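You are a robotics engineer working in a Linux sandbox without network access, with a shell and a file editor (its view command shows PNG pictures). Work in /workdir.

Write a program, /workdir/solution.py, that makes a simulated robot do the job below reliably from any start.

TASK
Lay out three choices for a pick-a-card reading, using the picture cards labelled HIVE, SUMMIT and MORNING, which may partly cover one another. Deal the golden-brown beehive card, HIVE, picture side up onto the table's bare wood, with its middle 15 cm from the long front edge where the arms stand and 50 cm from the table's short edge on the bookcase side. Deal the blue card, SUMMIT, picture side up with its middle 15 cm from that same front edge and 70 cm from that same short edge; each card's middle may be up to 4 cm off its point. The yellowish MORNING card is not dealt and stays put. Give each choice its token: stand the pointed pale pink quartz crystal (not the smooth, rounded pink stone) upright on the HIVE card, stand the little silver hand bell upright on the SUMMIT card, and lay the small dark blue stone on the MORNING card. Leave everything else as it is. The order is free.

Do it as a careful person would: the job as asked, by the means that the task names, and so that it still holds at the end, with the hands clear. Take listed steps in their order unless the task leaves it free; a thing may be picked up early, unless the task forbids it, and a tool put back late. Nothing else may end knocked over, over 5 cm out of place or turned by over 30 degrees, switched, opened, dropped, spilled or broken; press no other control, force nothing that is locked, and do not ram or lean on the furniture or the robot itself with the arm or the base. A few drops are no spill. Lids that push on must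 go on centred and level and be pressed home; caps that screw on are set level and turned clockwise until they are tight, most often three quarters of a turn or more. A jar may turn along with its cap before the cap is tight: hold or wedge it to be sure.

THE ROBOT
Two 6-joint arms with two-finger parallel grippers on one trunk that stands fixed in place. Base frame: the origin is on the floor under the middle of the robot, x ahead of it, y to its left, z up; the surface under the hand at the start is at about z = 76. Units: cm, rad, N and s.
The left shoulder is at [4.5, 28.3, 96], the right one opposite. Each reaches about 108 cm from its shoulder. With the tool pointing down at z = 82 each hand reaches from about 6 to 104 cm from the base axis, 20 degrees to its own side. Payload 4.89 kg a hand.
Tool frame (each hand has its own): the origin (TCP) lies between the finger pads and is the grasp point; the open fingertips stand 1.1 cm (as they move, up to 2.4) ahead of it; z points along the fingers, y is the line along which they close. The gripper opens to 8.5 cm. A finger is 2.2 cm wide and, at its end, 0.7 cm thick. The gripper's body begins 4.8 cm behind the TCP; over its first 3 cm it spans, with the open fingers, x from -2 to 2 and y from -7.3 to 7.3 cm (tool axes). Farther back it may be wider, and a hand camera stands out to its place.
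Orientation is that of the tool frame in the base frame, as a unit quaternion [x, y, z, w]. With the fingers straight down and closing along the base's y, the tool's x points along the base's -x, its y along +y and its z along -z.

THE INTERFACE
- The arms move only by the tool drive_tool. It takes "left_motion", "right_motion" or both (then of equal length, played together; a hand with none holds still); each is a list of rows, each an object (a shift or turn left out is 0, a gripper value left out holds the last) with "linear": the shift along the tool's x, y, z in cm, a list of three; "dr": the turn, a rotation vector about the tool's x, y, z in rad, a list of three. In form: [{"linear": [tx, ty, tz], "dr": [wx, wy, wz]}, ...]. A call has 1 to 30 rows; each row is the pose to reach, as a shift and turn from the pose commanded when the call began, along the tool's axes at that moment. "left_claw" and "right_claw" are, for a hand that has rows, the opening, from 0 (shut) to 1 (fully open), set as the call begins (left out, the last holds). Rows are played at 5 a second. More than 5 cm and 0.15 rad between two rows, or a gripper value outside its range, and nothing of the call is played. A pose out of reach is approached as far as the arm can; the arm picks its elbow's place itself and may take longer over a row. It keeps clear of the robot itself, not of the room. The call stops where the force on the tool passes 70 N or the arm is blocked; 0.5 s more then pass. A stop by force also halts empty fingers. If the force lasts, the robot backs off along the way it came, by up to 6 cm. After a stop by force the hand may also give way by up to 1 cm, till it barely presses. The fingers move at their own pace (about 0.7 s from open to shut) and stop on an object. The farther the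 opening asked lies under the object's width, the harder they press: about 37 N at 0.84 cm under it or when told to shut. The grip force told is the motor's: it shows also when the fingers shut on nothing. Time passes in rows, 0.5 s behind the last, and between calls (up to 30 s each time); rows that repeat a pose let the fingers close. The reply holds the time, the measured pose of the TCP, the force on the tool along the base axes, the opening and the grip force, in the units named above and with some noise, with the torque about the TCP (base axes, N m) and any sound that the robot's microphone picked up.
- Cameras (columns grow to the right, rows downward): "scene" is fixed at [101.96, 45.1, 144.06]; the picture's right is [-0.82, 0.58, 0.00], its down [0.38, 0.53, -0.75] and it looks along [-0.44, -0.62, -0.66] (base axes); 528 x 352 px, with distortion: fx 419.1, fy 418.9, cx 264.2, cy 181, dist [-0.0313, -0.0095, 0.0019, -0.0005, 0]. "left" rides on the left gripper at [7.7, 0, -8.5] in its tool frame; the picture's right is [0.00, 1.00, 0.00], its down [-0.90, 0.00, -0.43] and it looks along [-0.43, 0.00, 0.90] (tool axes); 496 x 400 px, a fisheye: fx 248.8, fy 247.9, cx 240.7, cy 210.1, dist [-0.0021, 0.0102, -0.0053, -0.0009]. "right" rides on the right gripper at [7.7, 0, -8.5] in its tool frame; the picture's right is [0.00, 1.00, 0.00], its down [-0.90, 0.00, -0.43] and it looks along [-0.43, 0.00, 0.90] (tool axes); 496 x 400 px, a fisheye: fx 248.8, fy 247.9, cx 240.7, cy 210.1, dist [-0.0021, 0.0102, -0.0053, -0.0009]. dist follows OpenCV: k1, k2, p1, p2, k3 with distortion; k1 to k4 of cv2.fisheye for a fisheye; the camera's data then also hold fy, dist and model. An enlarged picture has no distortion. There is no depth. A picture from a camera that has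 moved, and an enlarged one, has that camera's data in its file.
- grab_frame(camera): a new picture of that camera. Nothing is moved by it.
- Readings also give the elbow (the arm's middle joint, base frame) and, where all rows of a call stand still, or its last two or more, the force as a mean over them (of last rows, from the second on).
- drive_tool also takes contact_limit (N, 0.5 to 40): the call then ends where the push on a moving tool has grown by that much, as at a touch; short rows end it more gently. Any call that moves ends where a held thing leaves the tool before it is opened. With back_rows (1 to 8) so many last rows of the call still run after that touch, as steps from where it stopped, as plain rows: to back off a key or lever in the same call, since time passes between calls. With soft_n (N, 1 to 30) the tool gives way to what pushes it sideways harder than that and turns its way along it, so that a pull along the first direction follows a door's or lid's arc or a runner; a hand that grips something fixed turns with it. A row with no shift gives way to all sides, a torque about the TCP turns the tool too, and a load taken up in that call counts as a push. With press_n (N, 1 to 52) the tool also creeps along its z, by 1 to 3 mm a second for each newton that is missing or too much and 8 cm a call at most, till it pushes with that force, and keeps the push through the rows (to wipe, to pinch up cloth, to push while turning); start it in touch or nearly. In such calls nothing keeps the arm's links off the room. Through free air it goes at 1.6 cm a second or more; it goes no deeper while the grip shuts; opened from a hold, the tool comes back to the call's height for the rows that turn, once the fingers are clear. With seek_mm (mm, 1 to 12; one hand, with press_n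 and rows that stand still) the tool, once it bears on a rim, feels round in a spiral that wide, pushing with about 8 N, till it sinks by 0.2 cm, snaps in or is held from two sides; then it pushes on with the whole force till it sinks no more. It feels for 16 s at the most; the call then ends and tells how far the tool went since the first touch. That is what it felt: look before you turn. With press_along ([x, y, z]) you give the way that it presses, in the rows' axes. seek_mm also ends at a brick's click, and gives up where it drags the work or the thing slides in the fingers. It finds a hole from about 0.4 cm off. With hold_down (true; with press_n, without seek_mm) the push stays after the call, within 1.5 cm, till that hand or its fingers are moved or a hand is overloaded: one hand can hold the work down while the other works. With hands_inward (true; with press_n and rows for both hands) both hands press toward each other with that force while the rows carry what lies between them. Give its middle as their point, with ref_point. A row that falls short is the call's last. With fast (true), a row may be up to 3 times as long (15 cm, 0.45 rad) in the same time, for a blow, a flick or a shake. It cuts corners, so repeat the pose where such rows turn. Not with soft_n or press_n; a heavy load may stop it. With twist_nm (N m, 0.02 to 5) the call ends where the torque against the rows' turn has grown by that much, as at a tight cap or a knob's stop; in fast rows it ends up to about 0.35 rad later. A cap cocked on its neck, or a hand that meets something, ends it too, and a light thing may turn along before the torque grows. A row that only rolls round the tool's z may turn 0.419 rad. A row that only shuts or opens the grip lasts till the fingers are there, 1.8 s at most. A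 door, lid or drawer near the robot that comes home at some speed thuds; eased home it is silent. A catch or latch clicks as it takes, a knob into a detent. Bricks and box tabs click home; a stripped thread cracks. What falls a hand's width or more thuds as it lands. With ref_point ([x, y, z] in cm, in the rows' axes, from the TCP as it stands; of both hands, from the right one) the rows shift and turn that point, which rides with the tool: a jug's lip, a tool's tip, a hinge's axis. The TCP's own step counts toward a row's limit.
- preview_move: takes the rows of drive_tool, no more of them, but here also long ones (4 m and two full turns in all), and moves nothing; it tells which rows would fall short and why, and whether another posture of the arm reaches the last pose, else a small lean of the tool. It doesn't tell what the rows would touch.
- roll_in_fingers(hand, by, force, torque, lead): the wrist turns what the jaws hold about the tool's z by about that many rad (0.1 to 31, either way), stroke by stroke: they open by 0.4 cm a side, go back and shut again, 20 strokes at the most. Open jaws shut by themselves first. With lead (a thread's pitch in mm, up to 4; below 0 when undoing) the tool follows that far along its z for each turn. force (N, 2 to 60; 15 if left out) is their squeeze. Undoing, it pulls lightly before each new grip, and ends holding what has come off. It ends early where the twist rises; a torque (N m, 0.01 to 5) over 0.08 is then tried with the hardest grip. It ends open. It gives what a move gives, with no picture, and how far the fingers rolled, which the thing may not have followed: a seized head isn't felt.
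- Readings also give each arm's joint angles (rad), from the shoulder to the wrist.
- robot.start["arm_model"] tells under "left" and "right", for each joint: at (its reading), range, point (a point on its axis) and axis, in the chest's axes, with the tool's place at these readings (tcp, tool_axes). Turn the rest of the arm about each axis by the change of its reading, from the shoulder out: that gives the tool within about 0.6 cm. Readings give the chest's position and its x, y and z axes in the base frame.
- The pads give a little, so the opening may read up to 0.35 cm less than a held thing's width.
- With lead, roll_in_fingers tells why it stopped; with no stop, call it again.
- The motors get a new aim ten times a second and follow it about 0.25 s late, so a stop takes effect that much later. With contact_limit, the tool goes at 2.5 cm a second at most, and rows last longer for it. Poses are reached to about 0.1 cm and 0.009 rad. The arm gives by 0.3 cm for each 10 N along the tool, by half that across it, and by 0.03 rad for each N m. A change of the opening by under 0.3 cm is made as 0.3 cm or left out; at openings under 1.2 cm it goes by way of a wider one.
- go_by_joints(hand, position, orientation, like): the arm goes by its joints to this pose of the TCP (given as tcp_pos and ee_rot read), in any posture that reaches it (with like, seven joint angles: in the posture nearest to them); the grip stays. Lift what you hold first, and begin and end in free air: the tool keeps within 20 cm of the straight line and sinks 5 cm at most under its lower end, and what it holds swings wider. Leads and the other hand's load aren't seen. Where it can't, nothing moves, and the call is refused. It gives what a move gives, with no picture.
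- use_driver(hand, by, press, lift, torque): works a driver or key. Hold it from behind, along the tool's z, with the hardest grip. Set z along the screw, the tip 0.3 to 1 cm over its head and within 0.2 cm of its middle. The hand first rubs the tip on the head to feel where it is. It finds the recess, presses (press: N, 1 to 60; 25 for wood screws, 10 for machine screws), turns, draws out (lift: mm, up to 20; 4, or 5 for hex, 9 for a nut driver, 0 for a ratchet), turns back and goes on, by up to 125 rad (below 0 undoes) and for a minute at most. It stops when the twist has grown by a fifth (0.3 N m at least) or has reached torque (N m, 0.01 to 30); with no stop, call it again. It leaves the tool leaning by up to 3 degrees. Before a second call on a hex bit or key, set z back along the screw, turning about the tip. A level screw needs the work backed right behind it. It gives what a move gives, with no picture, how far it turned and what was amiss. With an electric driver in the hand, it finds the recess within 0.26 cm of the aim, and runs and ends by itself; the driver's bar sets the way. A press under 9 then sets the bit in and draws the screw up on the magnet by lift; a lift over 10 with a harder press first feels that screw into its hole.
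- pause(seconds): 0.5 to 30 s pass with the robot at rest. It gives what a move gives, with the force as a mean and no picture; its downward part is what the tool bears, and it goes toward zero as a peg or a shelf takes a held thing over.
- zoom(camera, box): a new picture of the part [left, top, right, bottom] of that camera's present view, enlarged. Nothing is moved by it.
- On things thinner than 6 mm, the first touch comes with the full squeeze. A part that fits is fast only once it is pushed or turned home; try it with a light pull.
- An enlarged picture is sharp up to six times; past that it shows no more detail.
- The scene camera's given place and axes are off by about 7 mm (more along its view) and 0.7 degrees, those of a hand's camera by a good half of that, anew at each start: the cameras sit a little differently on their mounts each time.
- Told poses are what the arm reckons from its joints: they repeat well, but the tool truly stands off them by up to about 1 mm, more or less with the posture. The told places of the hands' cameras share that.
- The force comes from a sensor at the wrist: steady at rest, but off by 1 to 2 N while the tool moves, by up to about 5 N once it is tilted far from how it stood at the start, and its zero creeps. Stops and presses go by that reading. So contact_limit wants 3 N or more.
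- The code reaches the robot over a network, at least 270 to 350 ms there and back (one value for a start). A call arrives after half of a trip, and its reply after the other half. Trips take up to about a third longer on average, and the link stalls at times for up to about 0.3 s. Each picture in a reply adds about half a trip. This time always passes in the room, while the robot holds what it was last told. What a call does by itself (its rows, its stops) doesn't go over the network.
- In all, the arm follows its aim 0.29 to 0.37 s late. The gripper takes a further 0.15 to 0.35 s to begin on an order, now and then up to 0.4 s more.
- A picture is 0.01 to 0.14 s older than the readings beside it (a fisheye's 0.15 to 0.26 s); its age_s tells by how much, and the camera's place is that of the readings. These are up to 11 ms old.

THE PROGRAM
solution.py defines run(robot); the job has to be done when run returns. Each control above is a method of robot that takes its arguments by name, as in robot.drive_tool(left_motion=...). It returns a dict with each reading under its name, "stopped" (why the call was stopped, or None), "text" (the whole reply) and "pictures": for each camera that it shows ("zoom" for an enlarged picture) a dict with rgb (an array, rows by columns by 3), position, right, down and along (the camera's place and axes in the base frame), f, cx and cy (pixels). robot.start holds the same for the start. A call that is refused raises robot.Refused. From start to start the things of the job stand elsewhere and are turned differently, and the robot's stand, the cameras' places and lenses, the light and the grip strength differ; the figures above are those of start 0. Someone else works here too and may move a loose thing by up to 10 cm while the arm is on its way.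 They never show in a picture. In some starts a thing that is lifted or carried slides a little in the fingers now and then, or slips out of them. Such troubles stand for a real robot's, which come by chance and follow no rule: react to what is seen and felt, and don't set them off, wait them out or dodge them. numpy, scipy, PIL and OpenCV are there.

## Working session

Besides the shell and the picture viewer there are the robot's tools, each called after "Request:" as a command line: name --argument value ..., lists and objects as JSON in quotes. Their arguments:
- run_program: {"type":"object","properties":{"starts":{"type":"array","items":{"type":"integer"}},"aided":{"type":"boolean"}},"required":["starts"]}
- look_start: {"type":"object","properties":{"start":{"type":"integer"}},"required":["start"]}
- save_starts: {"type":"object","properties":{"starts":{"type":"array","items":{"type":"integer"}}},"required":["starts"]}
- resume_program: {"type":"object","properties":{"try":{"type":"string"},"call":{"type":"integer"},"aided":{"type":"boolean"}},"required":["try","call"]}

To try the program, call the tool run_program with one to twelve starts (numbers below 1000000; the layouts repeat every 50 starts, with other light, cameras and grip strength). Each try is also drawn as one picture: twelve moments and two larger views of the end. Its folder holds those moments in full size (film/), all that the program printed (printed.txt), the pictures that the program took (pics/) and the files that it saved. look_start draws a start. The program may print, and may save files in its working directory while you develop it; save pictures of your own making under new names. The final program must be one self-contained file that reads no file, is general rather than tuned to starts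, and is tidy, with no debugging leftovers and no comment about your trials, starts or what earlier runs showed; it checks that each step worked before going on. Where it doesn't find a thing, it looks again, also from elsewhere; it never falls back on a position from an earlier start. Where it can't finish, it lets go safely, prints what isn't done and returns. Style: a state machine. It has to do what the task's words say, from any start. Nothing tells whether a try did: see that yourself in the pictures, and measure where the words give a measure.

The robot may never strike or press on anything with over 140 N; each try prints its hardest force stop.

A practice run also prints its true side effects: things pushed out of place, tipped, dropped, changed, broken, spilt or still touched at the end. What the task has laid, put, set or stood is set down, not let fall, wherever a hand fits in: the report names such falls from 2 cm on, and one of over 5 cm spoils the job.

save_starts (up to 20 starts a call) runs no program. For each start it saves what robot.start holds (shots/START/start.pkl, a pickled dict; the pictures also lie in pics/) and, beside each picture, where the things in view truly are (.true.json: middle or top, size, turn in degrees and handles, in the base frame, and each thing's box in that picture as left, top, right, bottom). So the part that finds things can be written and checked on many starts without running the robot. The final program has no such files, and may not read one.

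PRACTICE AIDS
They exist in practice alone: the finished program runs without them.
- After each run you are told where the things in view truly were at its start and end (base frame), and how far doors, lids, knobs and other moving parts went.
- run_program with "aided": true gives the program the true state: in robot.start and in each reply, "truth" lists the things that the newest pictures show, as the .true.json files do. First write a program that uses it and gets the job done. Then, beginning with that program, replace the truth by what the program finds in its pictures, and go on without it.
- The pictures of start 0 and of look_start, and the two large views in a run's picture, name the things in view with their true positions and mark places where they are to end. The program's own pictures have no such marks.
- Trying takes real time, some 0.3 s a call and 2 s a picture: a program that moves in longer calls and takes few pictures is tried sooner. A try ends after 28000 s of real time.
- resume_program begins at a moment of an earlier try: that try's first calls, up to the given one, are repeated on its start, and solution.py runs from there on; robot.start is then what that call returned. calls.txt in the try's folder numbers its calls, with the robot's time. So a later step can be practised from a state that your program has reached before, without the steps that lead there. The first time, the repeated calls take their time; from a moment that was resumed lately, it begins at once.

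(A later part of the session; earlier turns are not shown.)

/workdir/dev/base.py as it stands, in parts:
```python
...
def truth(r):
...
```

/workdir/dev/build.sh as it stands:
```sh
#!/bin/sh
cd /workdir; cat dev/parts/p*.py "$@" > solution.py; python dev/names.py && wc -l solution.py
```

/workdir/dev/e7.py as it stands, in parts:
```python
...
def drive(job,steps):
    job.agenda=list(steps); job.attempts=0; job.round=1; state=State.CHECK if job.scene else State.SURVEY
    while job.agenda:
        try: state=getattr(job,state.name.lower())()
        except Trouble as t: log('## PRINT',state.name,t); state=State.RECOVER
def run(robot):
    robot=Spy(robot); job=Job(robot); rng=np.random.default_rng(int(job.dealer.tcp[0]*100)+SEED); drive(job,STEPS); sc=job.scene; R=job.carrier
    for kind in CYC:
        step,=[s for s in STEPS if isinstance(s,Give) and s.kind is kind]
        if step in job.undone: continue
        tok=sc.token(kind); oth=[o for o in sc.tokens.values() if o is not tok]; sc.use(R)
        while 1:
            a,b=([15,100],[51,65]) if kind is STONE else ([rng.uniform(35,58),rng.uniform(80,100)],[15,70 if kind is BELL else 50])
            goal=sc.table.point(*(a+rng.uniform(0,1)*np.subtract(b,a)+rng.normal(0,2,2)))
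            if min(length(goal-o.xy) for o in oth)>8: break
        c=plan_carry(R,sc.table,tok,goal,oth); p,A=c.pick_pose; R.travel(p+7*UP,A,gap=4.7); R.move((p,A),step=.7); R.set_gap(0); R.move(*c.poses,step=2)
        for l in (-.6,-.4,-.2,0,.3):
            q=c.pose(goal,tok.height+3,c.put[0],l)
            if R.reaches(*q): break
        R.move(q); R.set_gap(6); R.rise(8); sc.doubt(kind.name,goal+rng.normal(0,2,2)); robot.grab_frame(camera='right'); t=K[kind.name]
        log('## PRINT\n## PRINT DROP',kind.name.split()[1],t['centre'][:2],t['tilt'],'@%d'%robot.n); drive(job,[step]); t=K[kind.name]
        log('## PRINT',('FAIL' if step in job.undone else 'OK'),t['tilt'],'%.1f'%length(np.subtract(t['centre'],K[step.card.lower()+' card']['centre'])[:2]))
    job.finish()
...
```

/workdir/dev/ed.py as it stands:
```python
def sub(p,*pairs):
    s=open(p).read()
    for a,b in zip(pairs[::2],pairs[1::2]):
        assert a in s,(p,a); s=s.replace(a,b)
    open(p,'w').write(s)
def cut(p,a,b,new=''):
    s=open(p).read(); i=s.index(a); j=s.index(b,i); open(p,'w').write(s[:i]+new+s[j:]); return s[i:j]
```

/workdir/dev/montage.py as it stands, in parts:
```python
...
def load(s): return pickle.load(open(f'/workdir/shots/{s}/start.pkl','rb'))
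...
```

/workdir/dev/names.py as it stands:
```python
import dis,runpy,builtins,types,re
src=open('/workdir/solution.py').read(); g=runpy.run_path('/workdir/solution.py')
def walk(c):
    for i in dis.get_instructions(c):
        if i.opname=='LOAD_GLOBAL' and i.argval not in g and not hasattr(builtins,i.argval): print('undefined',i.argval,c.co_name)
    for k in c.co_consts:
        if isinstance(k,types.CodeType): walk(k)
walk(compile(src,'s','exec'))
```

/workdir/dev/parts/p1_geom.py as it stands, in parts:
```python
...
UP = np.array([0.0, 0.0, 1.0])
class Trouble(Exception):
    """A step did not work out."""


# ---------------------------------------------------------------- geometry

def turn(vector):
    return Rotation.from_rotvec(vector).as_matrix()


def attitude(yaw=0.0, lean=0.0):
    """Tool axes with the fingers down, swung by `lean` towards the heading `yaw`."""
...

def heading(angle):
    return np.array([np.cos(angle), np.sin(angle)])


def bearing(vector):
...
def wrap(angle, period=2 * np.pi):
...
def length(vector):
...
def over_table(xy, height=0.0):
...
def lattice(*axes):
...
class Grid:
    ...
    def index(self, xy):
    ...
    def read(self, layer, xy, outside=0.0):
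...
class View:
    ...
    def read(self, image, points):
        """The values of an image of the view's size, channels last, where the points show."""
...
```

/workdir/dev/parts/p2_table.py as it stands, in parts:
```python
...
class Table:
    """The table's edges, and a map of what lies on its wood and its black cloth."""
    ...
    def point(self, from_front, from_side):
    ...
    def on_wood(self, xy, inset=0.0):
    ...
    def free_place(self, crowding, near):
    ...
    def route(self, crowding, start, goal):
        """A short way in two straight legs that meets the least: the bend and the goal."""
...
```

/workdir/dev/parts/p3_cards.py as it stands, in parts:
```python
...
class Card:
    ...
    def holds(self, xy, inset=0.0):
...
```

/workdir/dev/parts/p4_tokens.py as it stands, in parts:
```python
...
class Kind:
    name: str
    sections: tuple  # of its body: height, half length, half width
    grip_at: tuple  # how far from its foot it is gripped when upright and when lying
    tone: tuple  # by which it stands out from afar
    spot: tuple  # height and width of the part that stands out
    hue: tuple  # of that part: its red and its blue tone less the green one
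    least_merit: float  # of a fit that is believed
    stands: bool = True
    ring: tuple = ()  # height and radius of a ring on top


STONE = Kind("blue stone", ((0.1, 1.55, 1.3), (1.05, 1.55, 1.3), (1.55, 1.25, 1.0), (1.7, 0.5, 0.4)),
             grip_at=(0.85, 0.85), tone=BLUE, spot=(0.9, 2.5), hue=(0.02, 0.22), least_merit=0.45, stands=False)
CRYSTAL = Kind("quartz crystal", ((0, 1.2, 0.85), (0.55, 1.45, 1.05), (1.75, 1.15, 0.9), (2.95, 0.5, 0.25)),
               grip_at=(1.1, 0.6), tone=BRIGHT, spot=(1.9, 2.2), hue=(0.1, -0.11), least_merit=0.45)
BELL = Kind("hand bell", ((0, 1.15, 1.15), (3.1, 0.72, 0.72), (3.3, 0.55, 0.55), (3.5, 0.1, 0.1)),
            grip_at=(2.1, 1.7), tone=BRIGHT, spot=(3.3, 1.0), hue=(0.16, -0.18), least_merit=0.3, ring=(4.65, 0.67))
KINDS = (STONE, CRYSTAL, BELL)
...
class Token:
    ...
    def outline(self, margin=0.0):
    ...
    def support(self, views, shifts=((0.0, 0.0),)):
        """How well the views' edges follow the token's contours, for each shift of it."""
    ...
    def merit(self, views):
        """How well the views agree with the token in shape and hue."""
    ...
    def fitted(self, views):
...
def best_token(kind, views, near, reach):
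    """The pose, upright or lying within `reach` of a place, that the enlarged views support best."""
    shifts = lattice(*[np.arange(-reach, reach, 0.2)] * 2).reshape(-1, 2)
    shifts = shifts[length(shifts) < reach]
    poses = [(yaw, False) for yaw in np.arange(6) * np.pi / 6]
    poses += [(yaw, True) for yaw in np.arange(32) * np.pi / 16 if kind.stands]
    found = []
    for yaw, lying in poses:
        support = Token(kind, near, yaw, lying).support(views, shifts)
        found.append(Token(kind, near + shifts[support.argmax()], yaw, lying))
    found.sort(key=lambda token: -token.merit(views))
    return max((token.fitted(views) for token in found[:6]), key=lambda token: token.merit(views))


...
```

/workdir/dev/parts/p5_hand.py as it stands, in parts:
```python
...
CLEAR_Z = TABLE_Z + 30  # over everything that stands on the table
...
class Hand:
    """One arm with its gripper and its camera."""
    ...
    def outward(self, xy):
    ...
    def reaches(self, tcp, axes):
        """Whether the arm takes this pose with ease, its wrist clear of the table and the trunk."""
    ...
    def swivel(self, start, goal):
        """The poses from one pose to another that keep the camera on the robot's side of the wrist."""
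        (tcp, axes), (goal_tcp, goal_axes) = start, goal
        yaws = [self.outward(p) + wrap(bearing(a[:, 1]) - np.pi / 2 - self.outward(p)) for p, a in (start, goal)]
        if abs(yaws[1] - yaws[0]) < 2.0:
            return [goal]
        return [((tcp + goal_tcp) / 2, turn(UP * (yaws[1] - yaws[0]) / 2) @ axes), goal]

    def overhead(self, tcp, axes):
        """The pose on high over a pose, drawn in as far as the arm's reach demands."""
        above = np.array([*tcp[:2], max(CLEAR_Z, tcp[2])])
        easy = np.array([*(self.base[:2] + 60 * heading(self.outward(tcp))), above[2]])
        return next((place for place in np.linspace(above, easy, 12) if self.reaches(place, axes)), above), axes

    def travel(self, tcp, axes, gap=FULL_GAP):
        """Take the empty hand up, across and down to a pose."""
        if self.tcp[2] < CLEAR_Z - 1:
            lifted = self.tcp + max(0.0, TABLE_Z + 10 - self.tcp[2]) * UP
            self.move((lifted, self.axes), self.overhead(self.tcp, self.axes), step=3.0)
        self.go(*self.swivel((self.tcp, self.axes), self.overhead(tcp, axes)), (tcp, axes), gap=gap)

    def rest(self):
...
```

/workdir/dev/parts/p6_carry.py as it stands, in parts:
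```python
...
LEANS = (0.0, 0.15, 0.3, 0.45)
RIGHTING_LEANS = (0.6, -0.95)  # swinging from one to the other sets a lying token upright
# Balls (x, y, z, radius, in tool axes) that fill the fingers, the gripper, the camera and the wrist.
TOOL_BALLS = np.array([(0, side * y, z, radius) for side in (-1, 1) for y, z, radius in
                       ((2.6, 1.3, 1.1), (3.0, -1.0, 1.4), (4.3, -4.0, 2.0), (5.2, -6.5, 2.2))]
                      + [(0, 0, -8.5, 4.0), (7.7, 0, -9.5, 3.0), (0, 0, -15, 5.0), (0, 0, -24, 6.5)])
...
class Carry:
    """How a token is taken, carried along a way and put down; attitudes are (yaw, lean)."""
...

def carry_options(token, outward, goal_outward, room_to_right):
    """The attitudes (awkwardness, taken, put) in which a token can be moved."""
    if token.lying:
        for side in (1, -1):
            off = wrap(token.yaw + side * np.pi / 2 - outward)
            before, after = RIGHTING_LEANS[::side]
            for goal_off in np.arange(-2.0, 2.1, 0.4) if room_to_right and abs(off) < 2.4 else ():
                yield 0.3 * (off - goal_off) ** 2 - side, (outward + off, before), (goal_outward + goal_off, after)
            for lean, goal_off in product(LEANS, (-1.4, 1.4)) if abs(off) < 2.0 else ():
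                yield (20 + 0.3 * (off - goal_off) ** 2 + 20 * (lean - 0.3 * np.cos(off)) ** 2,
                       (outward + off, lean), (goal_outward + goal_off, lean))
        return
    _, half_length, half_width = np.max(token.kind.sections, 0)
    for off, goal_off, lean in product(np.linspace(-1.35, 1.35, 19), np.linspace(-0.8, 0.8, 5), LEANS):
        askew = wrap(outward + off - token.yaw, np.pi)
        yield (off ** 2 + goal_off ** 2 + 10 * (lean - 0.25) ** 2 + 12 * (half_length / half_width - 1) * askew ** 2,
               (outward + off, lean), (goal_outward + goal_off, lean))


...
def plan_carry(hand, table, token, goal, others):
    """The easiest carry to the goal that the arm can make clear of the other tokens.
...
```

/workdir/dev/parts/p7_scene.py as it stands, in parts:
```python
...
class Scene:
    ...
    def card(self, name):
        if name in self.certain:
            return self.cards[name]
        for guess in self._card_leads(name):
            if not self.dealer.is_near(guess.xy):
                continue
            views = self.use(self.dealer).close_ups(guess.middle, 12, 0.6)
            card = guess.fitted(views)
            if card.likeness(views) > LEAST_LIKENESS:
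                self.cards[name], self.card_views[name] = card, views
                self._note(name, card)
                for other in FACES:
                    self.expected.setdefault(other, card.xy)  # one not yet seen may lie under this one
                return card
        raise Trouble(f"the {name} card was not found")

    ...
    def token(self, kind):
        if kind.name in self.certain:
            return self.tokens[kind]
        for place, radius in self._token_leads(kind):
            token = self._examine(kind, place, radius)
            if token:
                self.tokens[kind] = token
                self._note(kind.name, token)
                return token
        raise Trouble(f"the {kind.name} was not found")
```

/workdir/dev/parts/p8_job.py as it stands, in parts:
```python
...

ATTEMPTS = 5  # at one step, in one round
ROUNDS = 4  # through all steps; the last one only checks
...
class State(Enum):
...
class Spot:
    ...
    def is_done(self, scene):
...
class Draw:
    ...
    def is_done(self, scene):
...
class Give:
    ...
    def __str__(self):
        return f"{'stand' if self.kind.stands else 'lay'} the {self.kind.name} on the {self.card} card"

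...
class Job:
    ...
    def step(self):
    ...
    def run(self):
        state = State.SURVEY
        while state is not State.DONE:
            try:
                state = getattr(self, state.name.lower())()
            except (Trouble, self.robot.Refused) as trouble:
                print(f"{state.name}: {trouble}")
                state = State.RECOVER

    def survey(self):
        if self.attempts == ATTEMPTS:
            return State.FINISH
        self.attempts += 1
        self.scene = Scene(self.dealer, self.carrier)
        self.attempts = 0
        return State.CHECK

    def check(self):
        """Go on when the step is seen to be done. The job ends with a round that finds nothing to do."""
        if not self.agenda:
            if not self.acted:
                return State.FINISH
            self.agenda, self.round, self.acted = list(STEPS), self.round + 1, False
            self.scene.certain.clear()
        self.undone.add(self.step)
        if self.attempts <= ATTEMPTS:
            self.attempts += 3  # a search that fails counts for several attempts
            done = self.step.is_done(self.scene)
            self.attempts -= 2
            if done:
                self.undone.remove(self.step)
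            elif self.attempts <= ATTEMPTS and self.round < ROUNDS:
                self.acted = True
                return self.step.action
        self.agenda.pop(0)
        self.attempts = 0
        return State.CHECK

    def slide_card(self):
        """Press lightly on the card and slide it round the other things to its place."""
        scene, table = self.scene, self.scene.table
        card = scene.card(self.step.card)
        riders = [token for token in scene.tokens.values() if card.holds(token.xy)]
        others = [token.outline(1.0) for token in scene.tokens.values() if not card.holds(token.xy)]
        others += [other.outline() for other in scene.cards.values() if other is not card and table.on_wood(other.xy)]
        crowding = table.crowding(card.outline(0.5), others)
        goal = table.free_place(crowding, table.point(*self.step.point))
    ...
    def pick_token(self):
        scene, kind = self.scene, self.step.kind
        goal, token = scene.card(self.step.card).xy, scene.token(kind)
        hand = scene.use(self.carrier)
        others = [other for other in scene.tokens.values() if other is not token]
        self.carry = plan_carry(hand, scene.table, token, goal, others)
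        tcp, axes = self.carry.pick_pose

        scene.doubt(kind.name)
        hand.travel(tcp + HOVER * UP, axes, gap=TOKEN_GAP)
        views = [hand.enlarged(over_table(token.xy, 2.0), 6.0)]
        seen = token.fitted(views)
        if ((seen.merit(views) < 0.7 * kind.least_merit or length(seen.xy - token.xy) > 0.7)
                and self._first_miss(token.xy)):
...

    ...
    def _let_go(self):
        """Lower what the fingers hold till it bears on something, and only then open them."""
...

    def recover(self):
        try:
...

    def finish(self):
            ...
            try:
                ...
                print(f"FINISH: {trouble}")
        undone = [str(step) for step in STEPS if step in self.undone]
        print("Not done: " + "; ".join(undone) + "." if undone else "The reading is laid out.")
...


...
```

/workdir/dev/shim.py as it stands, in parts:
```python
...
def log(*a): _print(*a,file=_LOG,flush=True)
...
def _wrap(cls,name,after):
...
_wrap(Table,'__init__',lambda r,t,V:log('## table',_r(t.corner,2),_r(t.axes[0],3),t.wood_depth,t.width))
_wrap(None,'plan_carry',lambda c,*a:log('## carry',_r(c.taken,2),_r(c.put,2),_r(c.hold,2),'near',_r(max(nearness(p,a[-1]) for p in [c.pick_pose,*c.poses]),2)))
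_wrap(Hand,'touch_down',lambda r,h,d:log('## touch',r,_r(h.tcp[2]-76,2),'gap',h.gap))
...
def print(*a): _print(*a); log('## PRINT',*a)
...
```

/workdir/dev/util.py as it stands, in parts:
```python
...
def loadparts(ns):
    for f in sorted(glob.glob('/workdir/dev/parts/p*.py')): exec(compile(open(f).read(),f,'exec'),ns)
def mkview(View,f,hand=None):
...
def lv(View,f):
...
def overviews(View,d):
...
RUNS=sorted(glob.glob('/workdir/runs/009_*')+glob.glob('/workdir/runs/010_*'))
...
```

```bash
cd /workdir; python dev/sm.py 015 | cut -c1-900
```

```text
start10 err 1.08 stone0.74 crystal0.77 bell0.48 card0.88 hHI0.65 hSU0.88 hst0.9 hbe0.34 hcr0.38 :: t2.73|t3.73|g2.57|t2.88|t2.71|t2.74|g1.89|t3.93|g1.96|t2.93|g1.96|
|!DROP crystal [46.2,26.4] 102 @203|crystal [45.3,25.9] LYING 4.0 0.50|g2.69|t2.87|crystal [45.2,24.6] LYING 4.0 0.57|g2.69|  234 r 698.0 [43.75,25.0,81.62] gap 2.69 20.4  right hand out of reach,approached as far as the arm can: row 2 (row 2: the arm would meet the other arm; short by 0.1 cm |  235 r 701.5 [43.77,25.02,80.58] gap 2.69 20.7  right hand out of reach,approached as far as the arm can: row 12 (row 12: the arm would meet the other arm; short by 0.3 |  236 r 703.1 [43.77,25.01,80.58] gap 2.69 21.1  right hand out of reach,approached as far as the arm can: row 3 (row 3: the arm would meet the other arm; short by 0.4 cm|t4.58NONE|  240 r 715.4 [40.99,24.31,105.95] gap 8.52 0.0  right hand out of reach,approached as far as the arm can: row 9 (row 9: joint 3 at its end (1 is at the shoulder); short |!CHECK right hand did not arrive (out of reach)|  241 r 716.9 [40.57,24.07,105.87]
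|!DROP bell [68.2,-10.3] 0 @249|bell [76.7,-15.4] LYING 4.0 0.10|bell [68.2,-10.3] up 11.0 0.48|g1.89|  274 r 812.1 [60.37,-7.63,82.93] gap 0.32 16.1 stopped in row 8 (right hand): the held thing left the tool; the commanded pose is now the measured one|!CARRY_TOKEN hand bell did not arrive (stopped in row 8 (right hand): held thing left tool; commanded pose is now measured one)|t6.92|g1.84|t3.86|!OK 0 0.0|g1.84|
|!DROP bell [65.7,-10.8] 98 @310|bell [58.5,-17.0] LYING 4.0 0.18|bell [64.8,-11.1] LYING 11.0 0.75|bell [64.7,-11.1] LYING 4.0 0.80|g2.16|  335 r 985.2 [59.51,-9.01,81.94] gap 0.0 16.4 stopped in row 8 (right hand): the held thing left the tool; the commanded pose is now the measured one|!CARRY_TOKEN hand bell slipped from fingers|bell [59.3,-10.0] LYING 4.0 0.75|g2.12|t2.93|bell [45.2,5.0] LYING 4.0 0.76|g1.96|  366 r 1072.5 [45.9,4.52,80.91] gap 0.0 17.5 stopped in row 5 (right hand): the held thing left the tool; the commanded pose is now the measured one|!CARRY_TOKEN hand bell slipped from fingers|bell [44.5,5.5] LYING 4.0 0.75|g1.92|t2.88|!OK 0 0.0|g2.48|
|!DROP stone [69.6,-2.2] 1 @401|g2.52|t2.82|!OK 0 1.1|g1.84|
|!DROP bell [48.2,3.5] 96 @434|bell [47.5,2.7] LYING 4.0 0.47|g1.89|  448 r 1314.0 [44.37,3.59,82.47] gap 0.32 17.2 stopped in row 6 (right hand): the held thing left the tool; the commanded pose is now the measured one|!CARRY_TOKEN hand bell did not arrive (stopped in row 6 (right hand): held thing left tool; commanded pose is now measured one)|t6.48|!OK 0 0.6|g1.84|
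|!DROP bell [70.1,-15.7] 98 @467|bell [65.3,-17.7] LYING 4.0 0.11|bell [69.1,-15.6] LYING 11.0 0.53|bell [69.1,-15.7] LYING 4.0 0.54|g2.07|t2.96|bell [45.1,4.8] LYING 4.0 0.60|g1.92|  509 r 1488.1 [45.88,4.34,81.81] gap 0.0 16.7 stopped in row 8 (right hand): the held thing left the tool; the commanded pose is now the measured one|!CARRY_TOKEN hand bell slipped from fingers|bell [44.4,5.1] LYING 4.0 0.58|g1.92|t2.88|!OK 0 0.1|g2.48|
|!DROP stone [52.6,-23.3] 98 @545|stone [52.6,-23.1] up 4.0 0.35|stone [52.7,-23.1] up 11.0 0.39|stone [52.7,-23.1] up 4.0 0.38|stone [38.1,6.3] up 4.0 -0.47|stone [85.1,6.7] up 4.0 -0.46|stone [100.3,-22.8] up 4.0 -0.44|stone [81.7,-26.4] up 4.0 -0.13|stone [92.4,-53.3] up 4.0 0.02|stone [53.2,-23.1] up 4.0 0.38|stone [47.6,23.9] up 4.0 -0.06|stone [45.5,5.0] up 4.0 -0.30|stone [45.5,5.0] up 4.0 -0.33|stone [92.3,-53.2] up 4.0 0.01|stone [71.1,-26.6] up 11.0 0.07|stone [61.7,-1.6] up 11.0 0.31|stone [61.8,-1.8] up 4.0 0.31|stone [45.0,-0.5] up 11.0 0.26|stone [25.3,-27.9] up 11.0 -0.34|stone [39.3,-32.1] up 11.0 -0.39|stone [68.5,-36.6] up 11.0 -0.22|!CHECK blue stone was not found|stone [52.6,-23.1] up 4.0 0.38|stone [52.8,-23.0] up 11.0 0.38|stone [52.6,-23.1] up 4.0 0.38|stone [53.2,-23.2] up 4.0 0.37|stone [47.6,23.9] up 4.0 -0.05|stone [45.5,5.0] up 4.0 -0.27|stone [45.5,5.0] up 4.
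|!DROP bell [54.3,1.3] 98 @852|bell [53.4,0.7] LYING 4.0 0.44|g1.89|t3.52|!OK 0 0.1|!Not done: lay blue stone on MORNING card; stand crystal on HIVE card.
start2 err 1.08 stone0.71 crystal0.68 bell0.41 card0.87 hHI0.78 hSU0.93 hst0.83 hbe0.43 hcr0.62 :: t2.74|t3.26|g2.48|t2.97|t2.67|t2.69|g1.88|t3.87|g1.99|t3.06|g1.99|
|!DROP crystal [70.4,-1.8] 100 @205|crystal [69.5,-1.7] LYING 4.0 0.65|g2.68|t2.92|crystal [55.1,19.6] LYING 4.0 0.63|g2.71|t2.42|  242 r 715.6 [47.71,19.89,105.97] gap 8.52 0.0  right hand out of reach,approached as far as the arm can: row 8 (row 8: joint 3 at its end (1 is at the shoulder); short |!CHECK right hand did not arrive (out of reach)|  244 r 718.3 [47.6,19.73,105.9] gap 8.52 0.1  right hand out of reach,approached as far as the arm can: row 1 (row 1: joint 3 at its end (1 is at the shoulder); short by|!CHECK right hand did not arrive (out of reach)|!FAIL 0 0.8|g1.88|
|!DROP bell [82.0,-18.3] 98 @252|bell [78.7,-20.6] LYING 4.0 0.07|bell [81.3,-18.8] LYING 11.0 0.56|bell [81.3,-18.8] LYING 4.0 0.56|g2.08|t2.9|bell [55.5,-0.4] LYING 4.0 0.60|g1.88|  295 r 871.2 [55.13,0.33,80.62] gap 0.0 33.9 stopped in row 4 (right hand): the held thing left the tool; the commanded pose is now the measured one|!CARRY_TOKEN hand bell slipped from fingers|bell [56.4,-1.3] LYING 4.0 0.42|g1.8|  310 r 911.9 [56.01,-0.65,80.73] gap 0.0 29.7 stopped in row 5 (right hand): the held thing left the tool; the commanded pose is now the measured one|!CARRY_TOKEN hand bell slipped from fingers|bell [57.3,-2.7] LYING 4.0 0.47|g1.73|  325 r 952.0 [56.82,-1.96,80.43] gap 0.0 26.9 stopped in row 4 (right hand): the held thing left the tool; the commanded pose is now the measured one|!CARRY_TOKEN hand bell slipped from fingers|bell [58.3,-3.7] LYING 4.0 0.58|g1.76|  340 r 991.8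 [57.86,
|!DROP stone [89.1,2.7] 0 @357|!OK 0 3.6|g2.48|
|!DROP stone [85.8,1.4] 1 @372|g2.48|t2.87|!OK 0 0.9|!Not done: stand hand bell on SUMMIT card; stand crystal on HIVE card.
```

```bash
cd /workdir/dev && cp -r parts parts_v1 && cat > /tmp/edit1.py <<'EOF'
import sys; sys.path.insert(0,'/workdir/dev')
from ed import *
P='/workdir/dev/parts/'
sub(P+'p1_geom.py','''def heading(angle):''','''def yaw_and_lean(axes):
    return bearing(axes[:, 1]) - np.pi / 2, np.arctan2(-axes[2, 0], -axes[2, 2])


def heading(angle):''')
sub(P+'p4_tokens.py','''    stands: bool = True
''','',', stands=False','',' if kind.stands]',']','grip_at=(2.1, 1.7)','grip_at=(2.1, 1.3)')
sub(P+'p5_hand.py','wrap(bearing(a[:, 1]) - np.pi / 2 - self.outward(p))','wrap(yaw_and_lean(a)[0] - self.outward(p))')
cut(P+'p5_hand.py','    def overhead(','    def travel(','''    def overhead(self, tcp, axes):
        """The pose on high over a pose, drawn in and with less lean as far as the arm's reach demands."""
        above = np.array([*tcp[:2], max(CLEAR_Z, tcp[2])])
        easy = np.array([*(self.base[:2] + 60 * heading(self.outward(tcp))), above[2]])
        yaw, lean = yaw_and_lean(axes)
        poses = [(easy + share * (above - easy), attitude(yaw, share * lean)) for share in np.linspace(1, 0, 16)]
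        return next((pose for pose in poses if self.reaches(*pose)), poses[-1])

''')
sub(P+'p6_carry.py','RIGHTING_LEANS = (0.6, -0.95)  # swinging from one to the other sets a lying token upright\n',
 'RIGHTING_LEANS = (-1.1, 0.6)  # swinging from one to the other sets a lying token upright\n'
 'RIGHTING_POINT = (12, 95)  # from the front edge and the bookcase side: open wood before the right arm\n')
s=open(P+'p6_carry.py').read(); i=s.index('def carry_options')
s=s[:i]+'''def way_round(table, token, goal, others):
    """Points along a way from a token to a goal that keeps clear of the other things."""
    crowding = table.crowding(token.outline(1.0), [other.outline(4.5) for other in others])
    bend, _ = table.route(crowding, token.xy, goal)
    return np.vstack([np.linspace(token.xy, bend, 6, endpoint=False), np.linspace(bend, goal, 7)])


def upright_carries(hand, table, token, others, goal):
    """The carries that take an upright token to a goal, each after its awkwardness."""
    way = way_round(table, token, goal, others)
    _, half_length, half_width = np.max(token.kind.sections, 0)
    for off, goal_off, lean in product(np.linspace(-1.35, 1.35, 19), np.linspace(-0.8, 0.8, 5), LEANS):
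        yaw = hand.outward(token.xy) + off
        askew = wrap(yaw - token.yaw, np.pi)
        yield (off ** 2 + goal_off ** 2 + 10 * (lean - 0.25) ** 2 + 12 * (half_length / half_width - 1) * askew ** 2,
               Carry(token, way, (yaw, lean), (hand.outward(goal) + goal_off, lean)))


def righting_carries(hand, table, token, others, cards):
    """The carries that help a fallen token up, each after its awkwardness.

    It can be swung upright where it lies on the open wood with its top away from the robot.
    Otherwise it is first laid down in that way.
    """
    top = wrap(token.yaw - np.pi / 2)
    if abs(top) < 1.1 and table.on_wood(token.xy, inset=9.0) and not any(card.holds(token.xy, -3.0) for card in cards):
        yield 0.0, Carry(token, np.tile(token.xy, (7, 1)), *((top, lean) for lean in RIGHTING_LEANS))
    crowding = table.crowding(token.outline(5.0), [thing.outline() for thing in (*others, *cards)])
    way = way_round(table, token, table.free_place(crowding, table.point(*RIGHTING_POINT)), others)
    for flip, goal_top, lean in product((0.0, np.pi), (-0.45, 0.45), LEANS):
        off = wrap(top + flip - hand.outward(token.xy))
        yaw, goal_yaw = hand.outward(token.xy) + off, wrap(goal_top + flip)
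        if abs(off) < 2.4:
            yield 10 + 0.3 * (yaw - goal_yaw) ** 2 + 20 * lean ** 2, Carry(token, way, (yaw, lean), (goal_yaw, lean))


def nearness(pose, others):
    """A cost that grows as the tool comes near to other tokens."""
    tcp, axes = pose
    middles = tcp + TOOL_BALLS[:, None, :3] @ axes.T
    room = [(length(middles - other.spine) - TOOL_BALLS[:, 3:]).min() - 1.3 for other in others]
    return sum(max(0.0, 2.0 - free) ** 3 for free in room)


def easiest(carries, hand, others):
    """The least awkward of the carries that the arm can make clear of the other tokens."""
    least, best = 40.0, None
    for cost, carry in sorted(carries, key=lambda option: option[0]):
        if cost >= least:
            break
        poses = [carry.pick_pose, carry.put_pose, *carry.poses]
        if all(hand.reaches(*pose) for pose in poses):
            cost += max(nearness(pose, others) for pose in poses)
            if cost < least:
                least, best = cost, carry
    if best is None:
        raise Trouble("the token cannot be gripped where it is")
    return best

'''
open(P+'p6_carry.py','w').write(s)
sub(P+'p1_geom.py','''    """A step did not work out."""
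''','''    """A step did not work out."""


class NotFound(Trouble):
    """A thing did not show in any look, from near or far."""
''')
sub(P+'p7_scene.py','raise Trouble(f"the {name} card was not found")','raise NotFound(f"the {name} card was not found")',
 'raise Trouble(f"the {kind.name} was not found")','raise NotFound(f"the {kind.name} was not found")')
J=P+'p8_job.py'
sub(J,'ATTEMPTS = 5 ','ATTEMPTS = 8 ',
'''f"{'stand' if self.kind.stands else 'lay'} the {self.kind.name} on the {self.card} card"''','''f"put the {self.kind.name} on the {self.card} card"''',
'''                print(f"{state.name}: {trouble}")
''','''                print(f"{state.name}: {trouble}")
                if isinstance(trouble, NotFound):
                    self._next_step()
''',
'''        self.carry = plan_carry(hand, scene.table, token, goal, others)
''','''        if token.lying:
            carries = righting_carries(hand, scene.table, token, others, scene.cards.values())
        else:
            carries = upright_carries(hand, scene.table, token, others, goal)
        self.carry = easiest(carries, hand, others)
''')
cut(J,'        if self.attempts <= ATTEMPTS:\n            self.attempts += 3','    def slide_card','''        self.attempts += 1
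        if self.attempts <= ATTEMPTS:
            if self.step.is_done(self.scene):
                self.undone.remove(self.step)
            elif self.attempts < ATTEMPTS and self.round < ROUNDS:
                self.acted = True
                return self.step.action
        self._next_step()
        return State.CHECK

    def _next_step(self):
        self.agenda.pop(0)
        self.attempts = 0

''')
cut(J,'    def recover(self):','        undone = [str','''    def _withdraw(self):
        try:
            if self.holding:
                self._let_go()
            self.carrier.rest()
            self.dealer.rest()
        except (Trouble, self.robot.Refused) as trouble:
            print(f"While withdrawing: {trouble}")

    def recover(self):
        self._withdraw()
        if self.holding:
            return State.FINISH
        return State.CHECK if self.scene else State.SURVEY

    def finish(self):
        self._withdraw()
''')
sub('/workdir/dev/shim.py',"_wrap(None,'plan_carry'","_wrap(None,'easiest'")
sub('/workdir/dev/e7.py',"c=plan_carry(R,sc.table,tok,goal,oth)","c=easiest(upright_carries(R,sc.table,tok,oth,goal),R,oth)",
"except Trouble as t: log('## PRINT',state.name,t); state=State.RECOVER","except Trouble as t:\n            log('## PRINT',state.name,t); state=job.recover()\n            if isinstance(t,NotFound): job._next_step()")
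EOF
python /tmp/edit1.py && ./build.sh dev/shim.py dev/e7.py && cat util.py t10.py && ls ../runs/015_start10/*stone* | sed 's/.*\///' | paste -sd' ' | cut -c1-900
```

```text
1327 solution.py
import glob,pickle,sys,os,numpy as np
from scipy.spatial.transform import Rotation
def loadparts(ns):
    for f in sorted(glob.glob('/workdir/dev/parts/p*.py')): exec(compile(open(f).read(),f,'exec'),ns)
def mkview(View,f,hand=None):
    r=pickle.load(open(f,'rb')); (c,p),=r['pictures'].items()
    h=hand or (c if c!='zoom' else 'right')
    if h+'_tcp_pos' in r: tcp=np.array(r[h+'_tcp_pos']); R=Rotation.from_quat(r[h+'_ee_rot']).as_matrix()
    else:
        s=int(f.split('start')[-1].split('/')[0]); d=pickle.load(open(f'/workdir/shots/{s}/start.pkl','rb')); q=d['pictures'][h]
        A0=np.column_stack([q[k] for k in('right','down','along')]); A=np.column_stack([p[k] for k in('right','down','along')]); M=A@A0.T
        R=M@Rotation.from_quat(d[h+'_ee_rot']).as_matrix(); tcp=p['position']+M@(np.array(d[h+'_tcp_pos'])-q['position'])
    v=View(p,tcp,R); v.truth={t['name']:t for t in r.get('truth',[])}; v.file=f
    return v
import cv2
def lv(View,f):
    d=pickle.load(open(f,'rb')); v=View.__new__(View); v.__dict__.update(d); v.rgb=cv2.imdecode(d['rgb'],-1); v.file=f; return v

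def overviews(View,d):
    fs=sorted(glob.glob(d+'/v*.pkl')); m={}
    for f in fs:
        if 'over' not in f:
            s=os.path.basename(f)[6]
            if s not in m: m[s]=pickle.load(open(f,'rb'))['mount']
    return [lv(View,f).correct(m[os.path.basename(f)[6]]) for f in fs if 'over' in f],m
RUNS=sorted(glob.glob('/workdir/runs/009_*')+glob.glob('/workdir/runs/010_*'))
def toksets(View):
    "list of (run, truth name, views)"
    S=[]
    for d in RUNS:
        fs=sorted(glob.glob(d+'/v*re_*.pkl'))
        for i in range(0,len(fs)-2,3):
            S.append((d[-8:],{'stone':'blue stone','crystal':'quartz crystal','bell':'hand bell'}[fs[i].split('_')[-1][:-4]],[lv(View,f) for f in fs[i:i+3]]))
    return S
from util import *; loadparts(globals())
from mk_templates import cframe
from multiprocessing import Pool
KN={k.name:k for k in KINDS}
D='/workdir/runs/013_start25'; G=lambda p:[lv(View,f) for f in sorted(glob.glob(D+'/v*'+p+'.pkl'))]
def agree(card,U,tol):
    r=[]
    for v in U:
        gap=(card.patches(v)-FACES[card.name]).reshape(-1,3); r.append((length((gap-np.median(gap,0))@HUE_FIRST)<tol).mean())
    return np.median(r)
rows={}
for d in RUNS:
    fs=sorted(glob.glob(d+'/v*le_*.pkl'))
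    for i in range(0,len(fs),3):
        U=[lv(View,f) for f in fs[i:i+3]]; n=fs[i].split('_')[-1][:-4]; c,a,b=cframe(U[-1].truth[n+' card'])
        card=Card(n.upper(),c,turn(UP*bearing(a))).fitted(U); rows.setdefault(n,[]).append([agree(card,U,t) for t in (.06,.09,.12)])
for n in rows: print(n,np.min(rows[n],0).round(2))
for n in ('hive','summit'):
    U=G('le_'+n)[-3:]; c,a,b=cframe(U[-1].truth[n+' card']); card=Card(n.upper(),c,turn(UP*bearing(a))).fitted(U); print(n,'tok',[round(agree(card,U,t),2) for t in (.06,.09,.12)])
M=G('le_morning')
for i,y in ((3,-25),(6,17)):
    U=M[i:i+3]; card=Card('MORNING',U[0].args[0],turn(UP*np.radians(y))).fitted(U); print('false',round(card.likeness(U),2),[round(agree(card,U,t),2) for t in (.06,.09,.12)])
S=[s for s in toksets(View) if s[1]!='blue stone']+[('25','quartz crystal',G('re_crystal')[-3:]),('25','hand bell',G('re_bell')[-3:])]
_t=tones
def one(a):
    global tones
    i,k=a; d,n,U=S[i]; t=U[-1].truth[n]; c=np.array(t['centre'][:2]); tones=lambda x:_t(x)@(np.eye(3)-k)
    for v in U: v.__dict__.pop('edges',0); v.edges
    tones=_t; sh=lattice(*[np.arange(-2,2,.2)]*2).reshape(-1,2); r=[]
    for ly,Y in ((False,np.arange(6)*np.pi/6),(True,np.arange(32)*np.pi/16)):
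        F=sorted((Token(KN[n],c+sh[Token(KN[n],c,y,ly).support(U,sh).argmax()],y,ly) for y in Y),key=lambda T:-T.merit(U))
        r.append(max(T.fitted(U).merit(U) for T in F[:2]))
    return r[::-1] if t['tilt']>45 else r
for k in (0,.18,.26):
    R=np.array(Pool(2).map(one,[(i,k) for i in range(len(S))]))
    for n in ('quartz crystal','hand bell'): print(k,n[:4],*['%d/%d'%tuple(100*r) for r,s in zip(R,S) if s[1]==n])
v0030_re_stone.pkl v0032_re_stone.pkl v0034_re_stone.pkl v0120_re_stone.pkl v0122_re_stone.pkl v0124_re_stone.pkl v0404_re_stone.pkl v0406_re_stone.pkl v0408_re_stone.pkl v0422_re_stone.pkl v0424_re_stone.pkl v0426_re_stone.pkl v0548_re_stone.pkl v0550_re_stone.pkl v0552_re_stone.pkl v0554_re_stone.pkl v0556_re_stone.pkl v0558_re_stone.pkl v0560_re_stone.pkl v0562_re_stone.pkl v0564_re_stone.pkl v0566_re_stone.pkl v0568_re_stone.pkl v0570_re_stone.pkl v0572_re_stone.pkl v0574_re_stone.pkl v0576_re_stone.pkl v0578_re_stone.pkl v0580_re_stone.pkl v0582_re_stone.pkl v0584_re_stone.pkl v0586_re_stone.pkl v0588_re_stone.pkl v0590_re_stone.pkl v0592_re_stone.pkl v0594_re_stone.pkl v0597_lp_stone.pkl v0599_lp_stone.pkl v0601_lp_stone.pkl v0603_lp_stone.pkl v0605_lp_stone.pkl v0607_lp_stone.pkl v0610_rp_stone.pkl v0612_rp_stone.pkl v0614_rp_stone.pkl v0616_rp_stone.pkl v0618_rp_stone.pkl v0620_r
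```

```bash
cd /workdir/dev && cat > t11.py <<'EOF'
from util import *; loadparts(globals())
from multiprocessing import Pool
S=[]
for d in sorted(glob.glob('/workdir/runs/014_*')+glob.glob('/workdir/runs/015_*')):
    fs=sorted(glob.glob(d+'/v*re_stone.pkl'))[:66]
    S+=[fs[i:i+3] for i in range(0,len(fs)-2,3)]
def one(fs):
    U=[lv(View,f) for f in fs]; tgt,r=U[0].args; t=U[-1].truth['blue stone']
    k=best_token(STONE,U,tgt[:2],r-3.5); e=length(k.xy-t['centre'][:2])
    alt=0
    if e<1.5:
        sh=lattice(*[np.arange(-2,2,.2)]*2).reshape(-1,2); ly=not k.lying
        F=sorted((Token(STONE,k.xy+sh[Token(STONE,k.xy,y,ly).support(U,sh).argmax()],y,ly) for y in np.arange(32)*np.pi/16),key=lambda T:-T.merit(U)); alt=max(T.fitted(U).merit(U) for T in F[:2])
    return ('T' if e<1.5 else 'F')+('e' if t['tilt']>45 and e<1.5 else '')+('L' if k.lying else 'u')+'%d'%(100*k.merit(U))+('/%d'%(100*alt) if alt else '')
print(*Pool(2).map(one,S))
EOF
time python t11.py
cat > t12.py <<'EOF'
from util import *; loadparts(globals())
d=RUNS[1]; V,m=overviews(View,d); table=Table(V); print(table.corner)
class R: start=pickle.load(open('/workdir/shots/0/start.pkl','rb'))
H=Hand(R,'right'); print(R.start['arm_model']['right']['range'])
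cards=[Card('HIVE',over_table(table.point(15,50)),turn(UP*.3)),Card('SUMMIT',over_table(table.point(15,70)),turn(UP*.3))]
for p in ((15,50),(15,70),(12,95),(30,80),(51,65),(62,100)):
    o=[]
    for top in np.arange(-3,3.1,.75):
        t=Token(CRYSTAL,table.point(*p),top+np.pi/2,True); oth=[Token(BELL,table.point(15,70) if p[1]!=70 else table.point(35,95),0,False)]
        try: c=easiest(righting_carries(H,table,t,oth,cards),H,oth); o.append('R' if c.taken[1]<0 else '%.1f>%.1f/%.2f'%(c.taken[0],c.put[0],c.put[1]))
        except Trouble: o.append('X')
    print(p,np.round(c.way[-1]),*o)
EOF
python t12.py
```

```text
[30.25 69.75]
[[-2.96706, 2.96706], [-1.65806, 1.95477], [0.0, 0.0], [0.03491, 2.86234], [-1.15192, 4.76475], [-2.96706, 2.96706], [-3.05433, 3.05433]]
(15, 50) [ 42. -25.] 0.1>2.7/0.00 0.9>2.7/0.00 1.6>2.7/0.00 -0.8>-0.5/0.00 0.0>-0.5/0.00 0.8>0.5/0.00 1.5>0.5/0.00 2.2>0.5/0.00 3.0>0.5/0.00
(15, 70) [ 42. -25.] 0.1>2.7/0.00 0.9>2.7/0.00 -1.5>-0.5/0.00 -0.7>-0.5/0.00 0.0>-0.5/0.00 0.8>0.5/0.00 1.5>0.5/0.00 2.3>0.5/0.00 -0.1>-2.7/0.00
(12, 95) [ 42. -25.] 0.1>2.7/0.00 0.9>2.7/0.00 -1.5>-0.5/0.00 R -0.0>-0.5/0.00 0.7>0.5/0.00 1.5>0.5/0.00 2.3>0.5/0.00 -0.1>-2.7/0.00
(30, 80) [ 42. -25.] 0.1>2.7/0.00 0.9>2.7/0.00 -1.5>-0.5/0.00 -0.8>-0.5/0.00 0.0>-0.5/0.00 0.8>0.5/0.00 1.5>0.5/0.00 2.2>0.5/0.00 -0.1>-2.7/0.00
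(51, 65) [ 42. -25.] 0.1>2.7/0.00 0.9>2.7/0.00 -1.5>-0.5/0.00 -0.8>-0.5/0.00 0.0>-0.5/0.00 0.8>0.5/0.00 1.5>0.5/0.00 2.2>0.5/0.00 -0.1>-2.7/0.00
(62, 100) [ 42. -25.] 0.1>2.7/0.00 -2.2>-0.5/0.00 -1.5>-0.5/0.00 -0.7>-0.5/0.00 0.0>-0.5/0.00 0.8>0.5/0.00 1.5>0.5/0.00 2.2>0.5/0.00 -0.1>-2.7/0.00multiprocessing.pool.RemoteTraceback: 
"""
Traceback (most recent call last):
  File "/workdir/dev/t11.py", line 8, in one
    U=[lv(View,f) for f in fs]; tgt,r=U[0].args; t=U[-1].truth['blue stone']
                                                   ~~~~~~~~~~~^^^^^^^^^^^^^^
KeyError: 'blue stone'
"""

The above exception was the direct cause of the following exception:

Traceback (most recent call last):
  File "/workdir/dev/t11.py", line 15, in <module>
    print(*Pool(2).map(one,S))
           ~~~~~~~~~~~^^^^^^^
KeyError: 'blue stone'

real	0m39.051s
user	1m0.830s
sys	0m0.545s
```

```bash
cd /workdir/dev && python - <<'EOF'
from ed import *
sub('parts/p6_carry.py','''        yield 0.0, Carry(token, np.tile(token.xy, (7, 1)), *((top, lean) for lean in RIGHTING_LEANS))
''','''        before, after = RIGHTING_LEANS
        for goal_yaw in np.linspace(-1.2, 1.2, 7):
            yield (goal_yaw - top) ** 2, Carry(token, np.tile(token.xy, (7, 1)), (top, before), (goal_yaw, after))
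''')
sub('t11.py',"glob.glob('/workdir/runs/014_*')+","RUNS+")
sub('t12.py',"((15,50),(15,70),(12,95),(30,80),(51,65),(62,100))","((12,95),(5,85),(17,120),(4,50))","; print(R.start['arm_model']['right']['range'])","; print(H.base)")
EOF
python t12.py; time python t11.py
```

```text
[30.25 69.75]
[  5.98 -41.97  96.  ]
(12, 95) [ 42. -25.] 0.1>2.7/0.00 0.9>2.7/0.00 -1.5>-0.5/0.00 R R R 1.5>0.5/0.00 2.3>0.5/0.00 -0.1>-2.7/0.00
(5, 85) [ 42. -25.] 0.1>2.7/0.00 0.9>2.7/0.00 -1.5>-0.5/0.00 R R 0.8>0.5/0.00 1.5>0.5/0.00 2.2>0.5/0.00 3.0>0.5/0.00
(17, 120) [ 42. -25.] 0.1>2.7/0.00 -2.2>-0.5/0.00 -1.5>-0.5/0.00 R R R 1.5>0.5/0.00 -0.9>-2.7/0.00 -0.1>-2.7/0.00
(4, 50) [ 42. -25.] 0.1>2.7/0.00 0.9>2.7/0.00 1.6>2.7/0.00 R R 0.8>0.5/0.00 1.5>0.5/0.00 2.2>0.5/0.00 3.0>0.5/0.00
Tu84/52 Tu85/62 Tu86/66 Tu89/47 Tu86/69 Tu78/61 Tu84/47 Tu86/50 Tu85/56 Tu73/52 Tu87/56 TeL75/32 TeL73/38 TeL73/36 FL-23 Fu-45 FL-14 FL8 Fu1 TeL75/32 Fu-5 FL14 Fu-32 Fu0 Fu7 Fu30 Fu31 FL26 FL-21 Tu82/55 Tu82/52 Tu77/55 Tu70/45 Tu78/58
real	0m47.893s
user	1m24.639s
sys	0m0.438s
```

```bash
cd /workdir/dev && ./build.sh dev/shim.py dev/e7.py
```

```text
1329 solution.py
```

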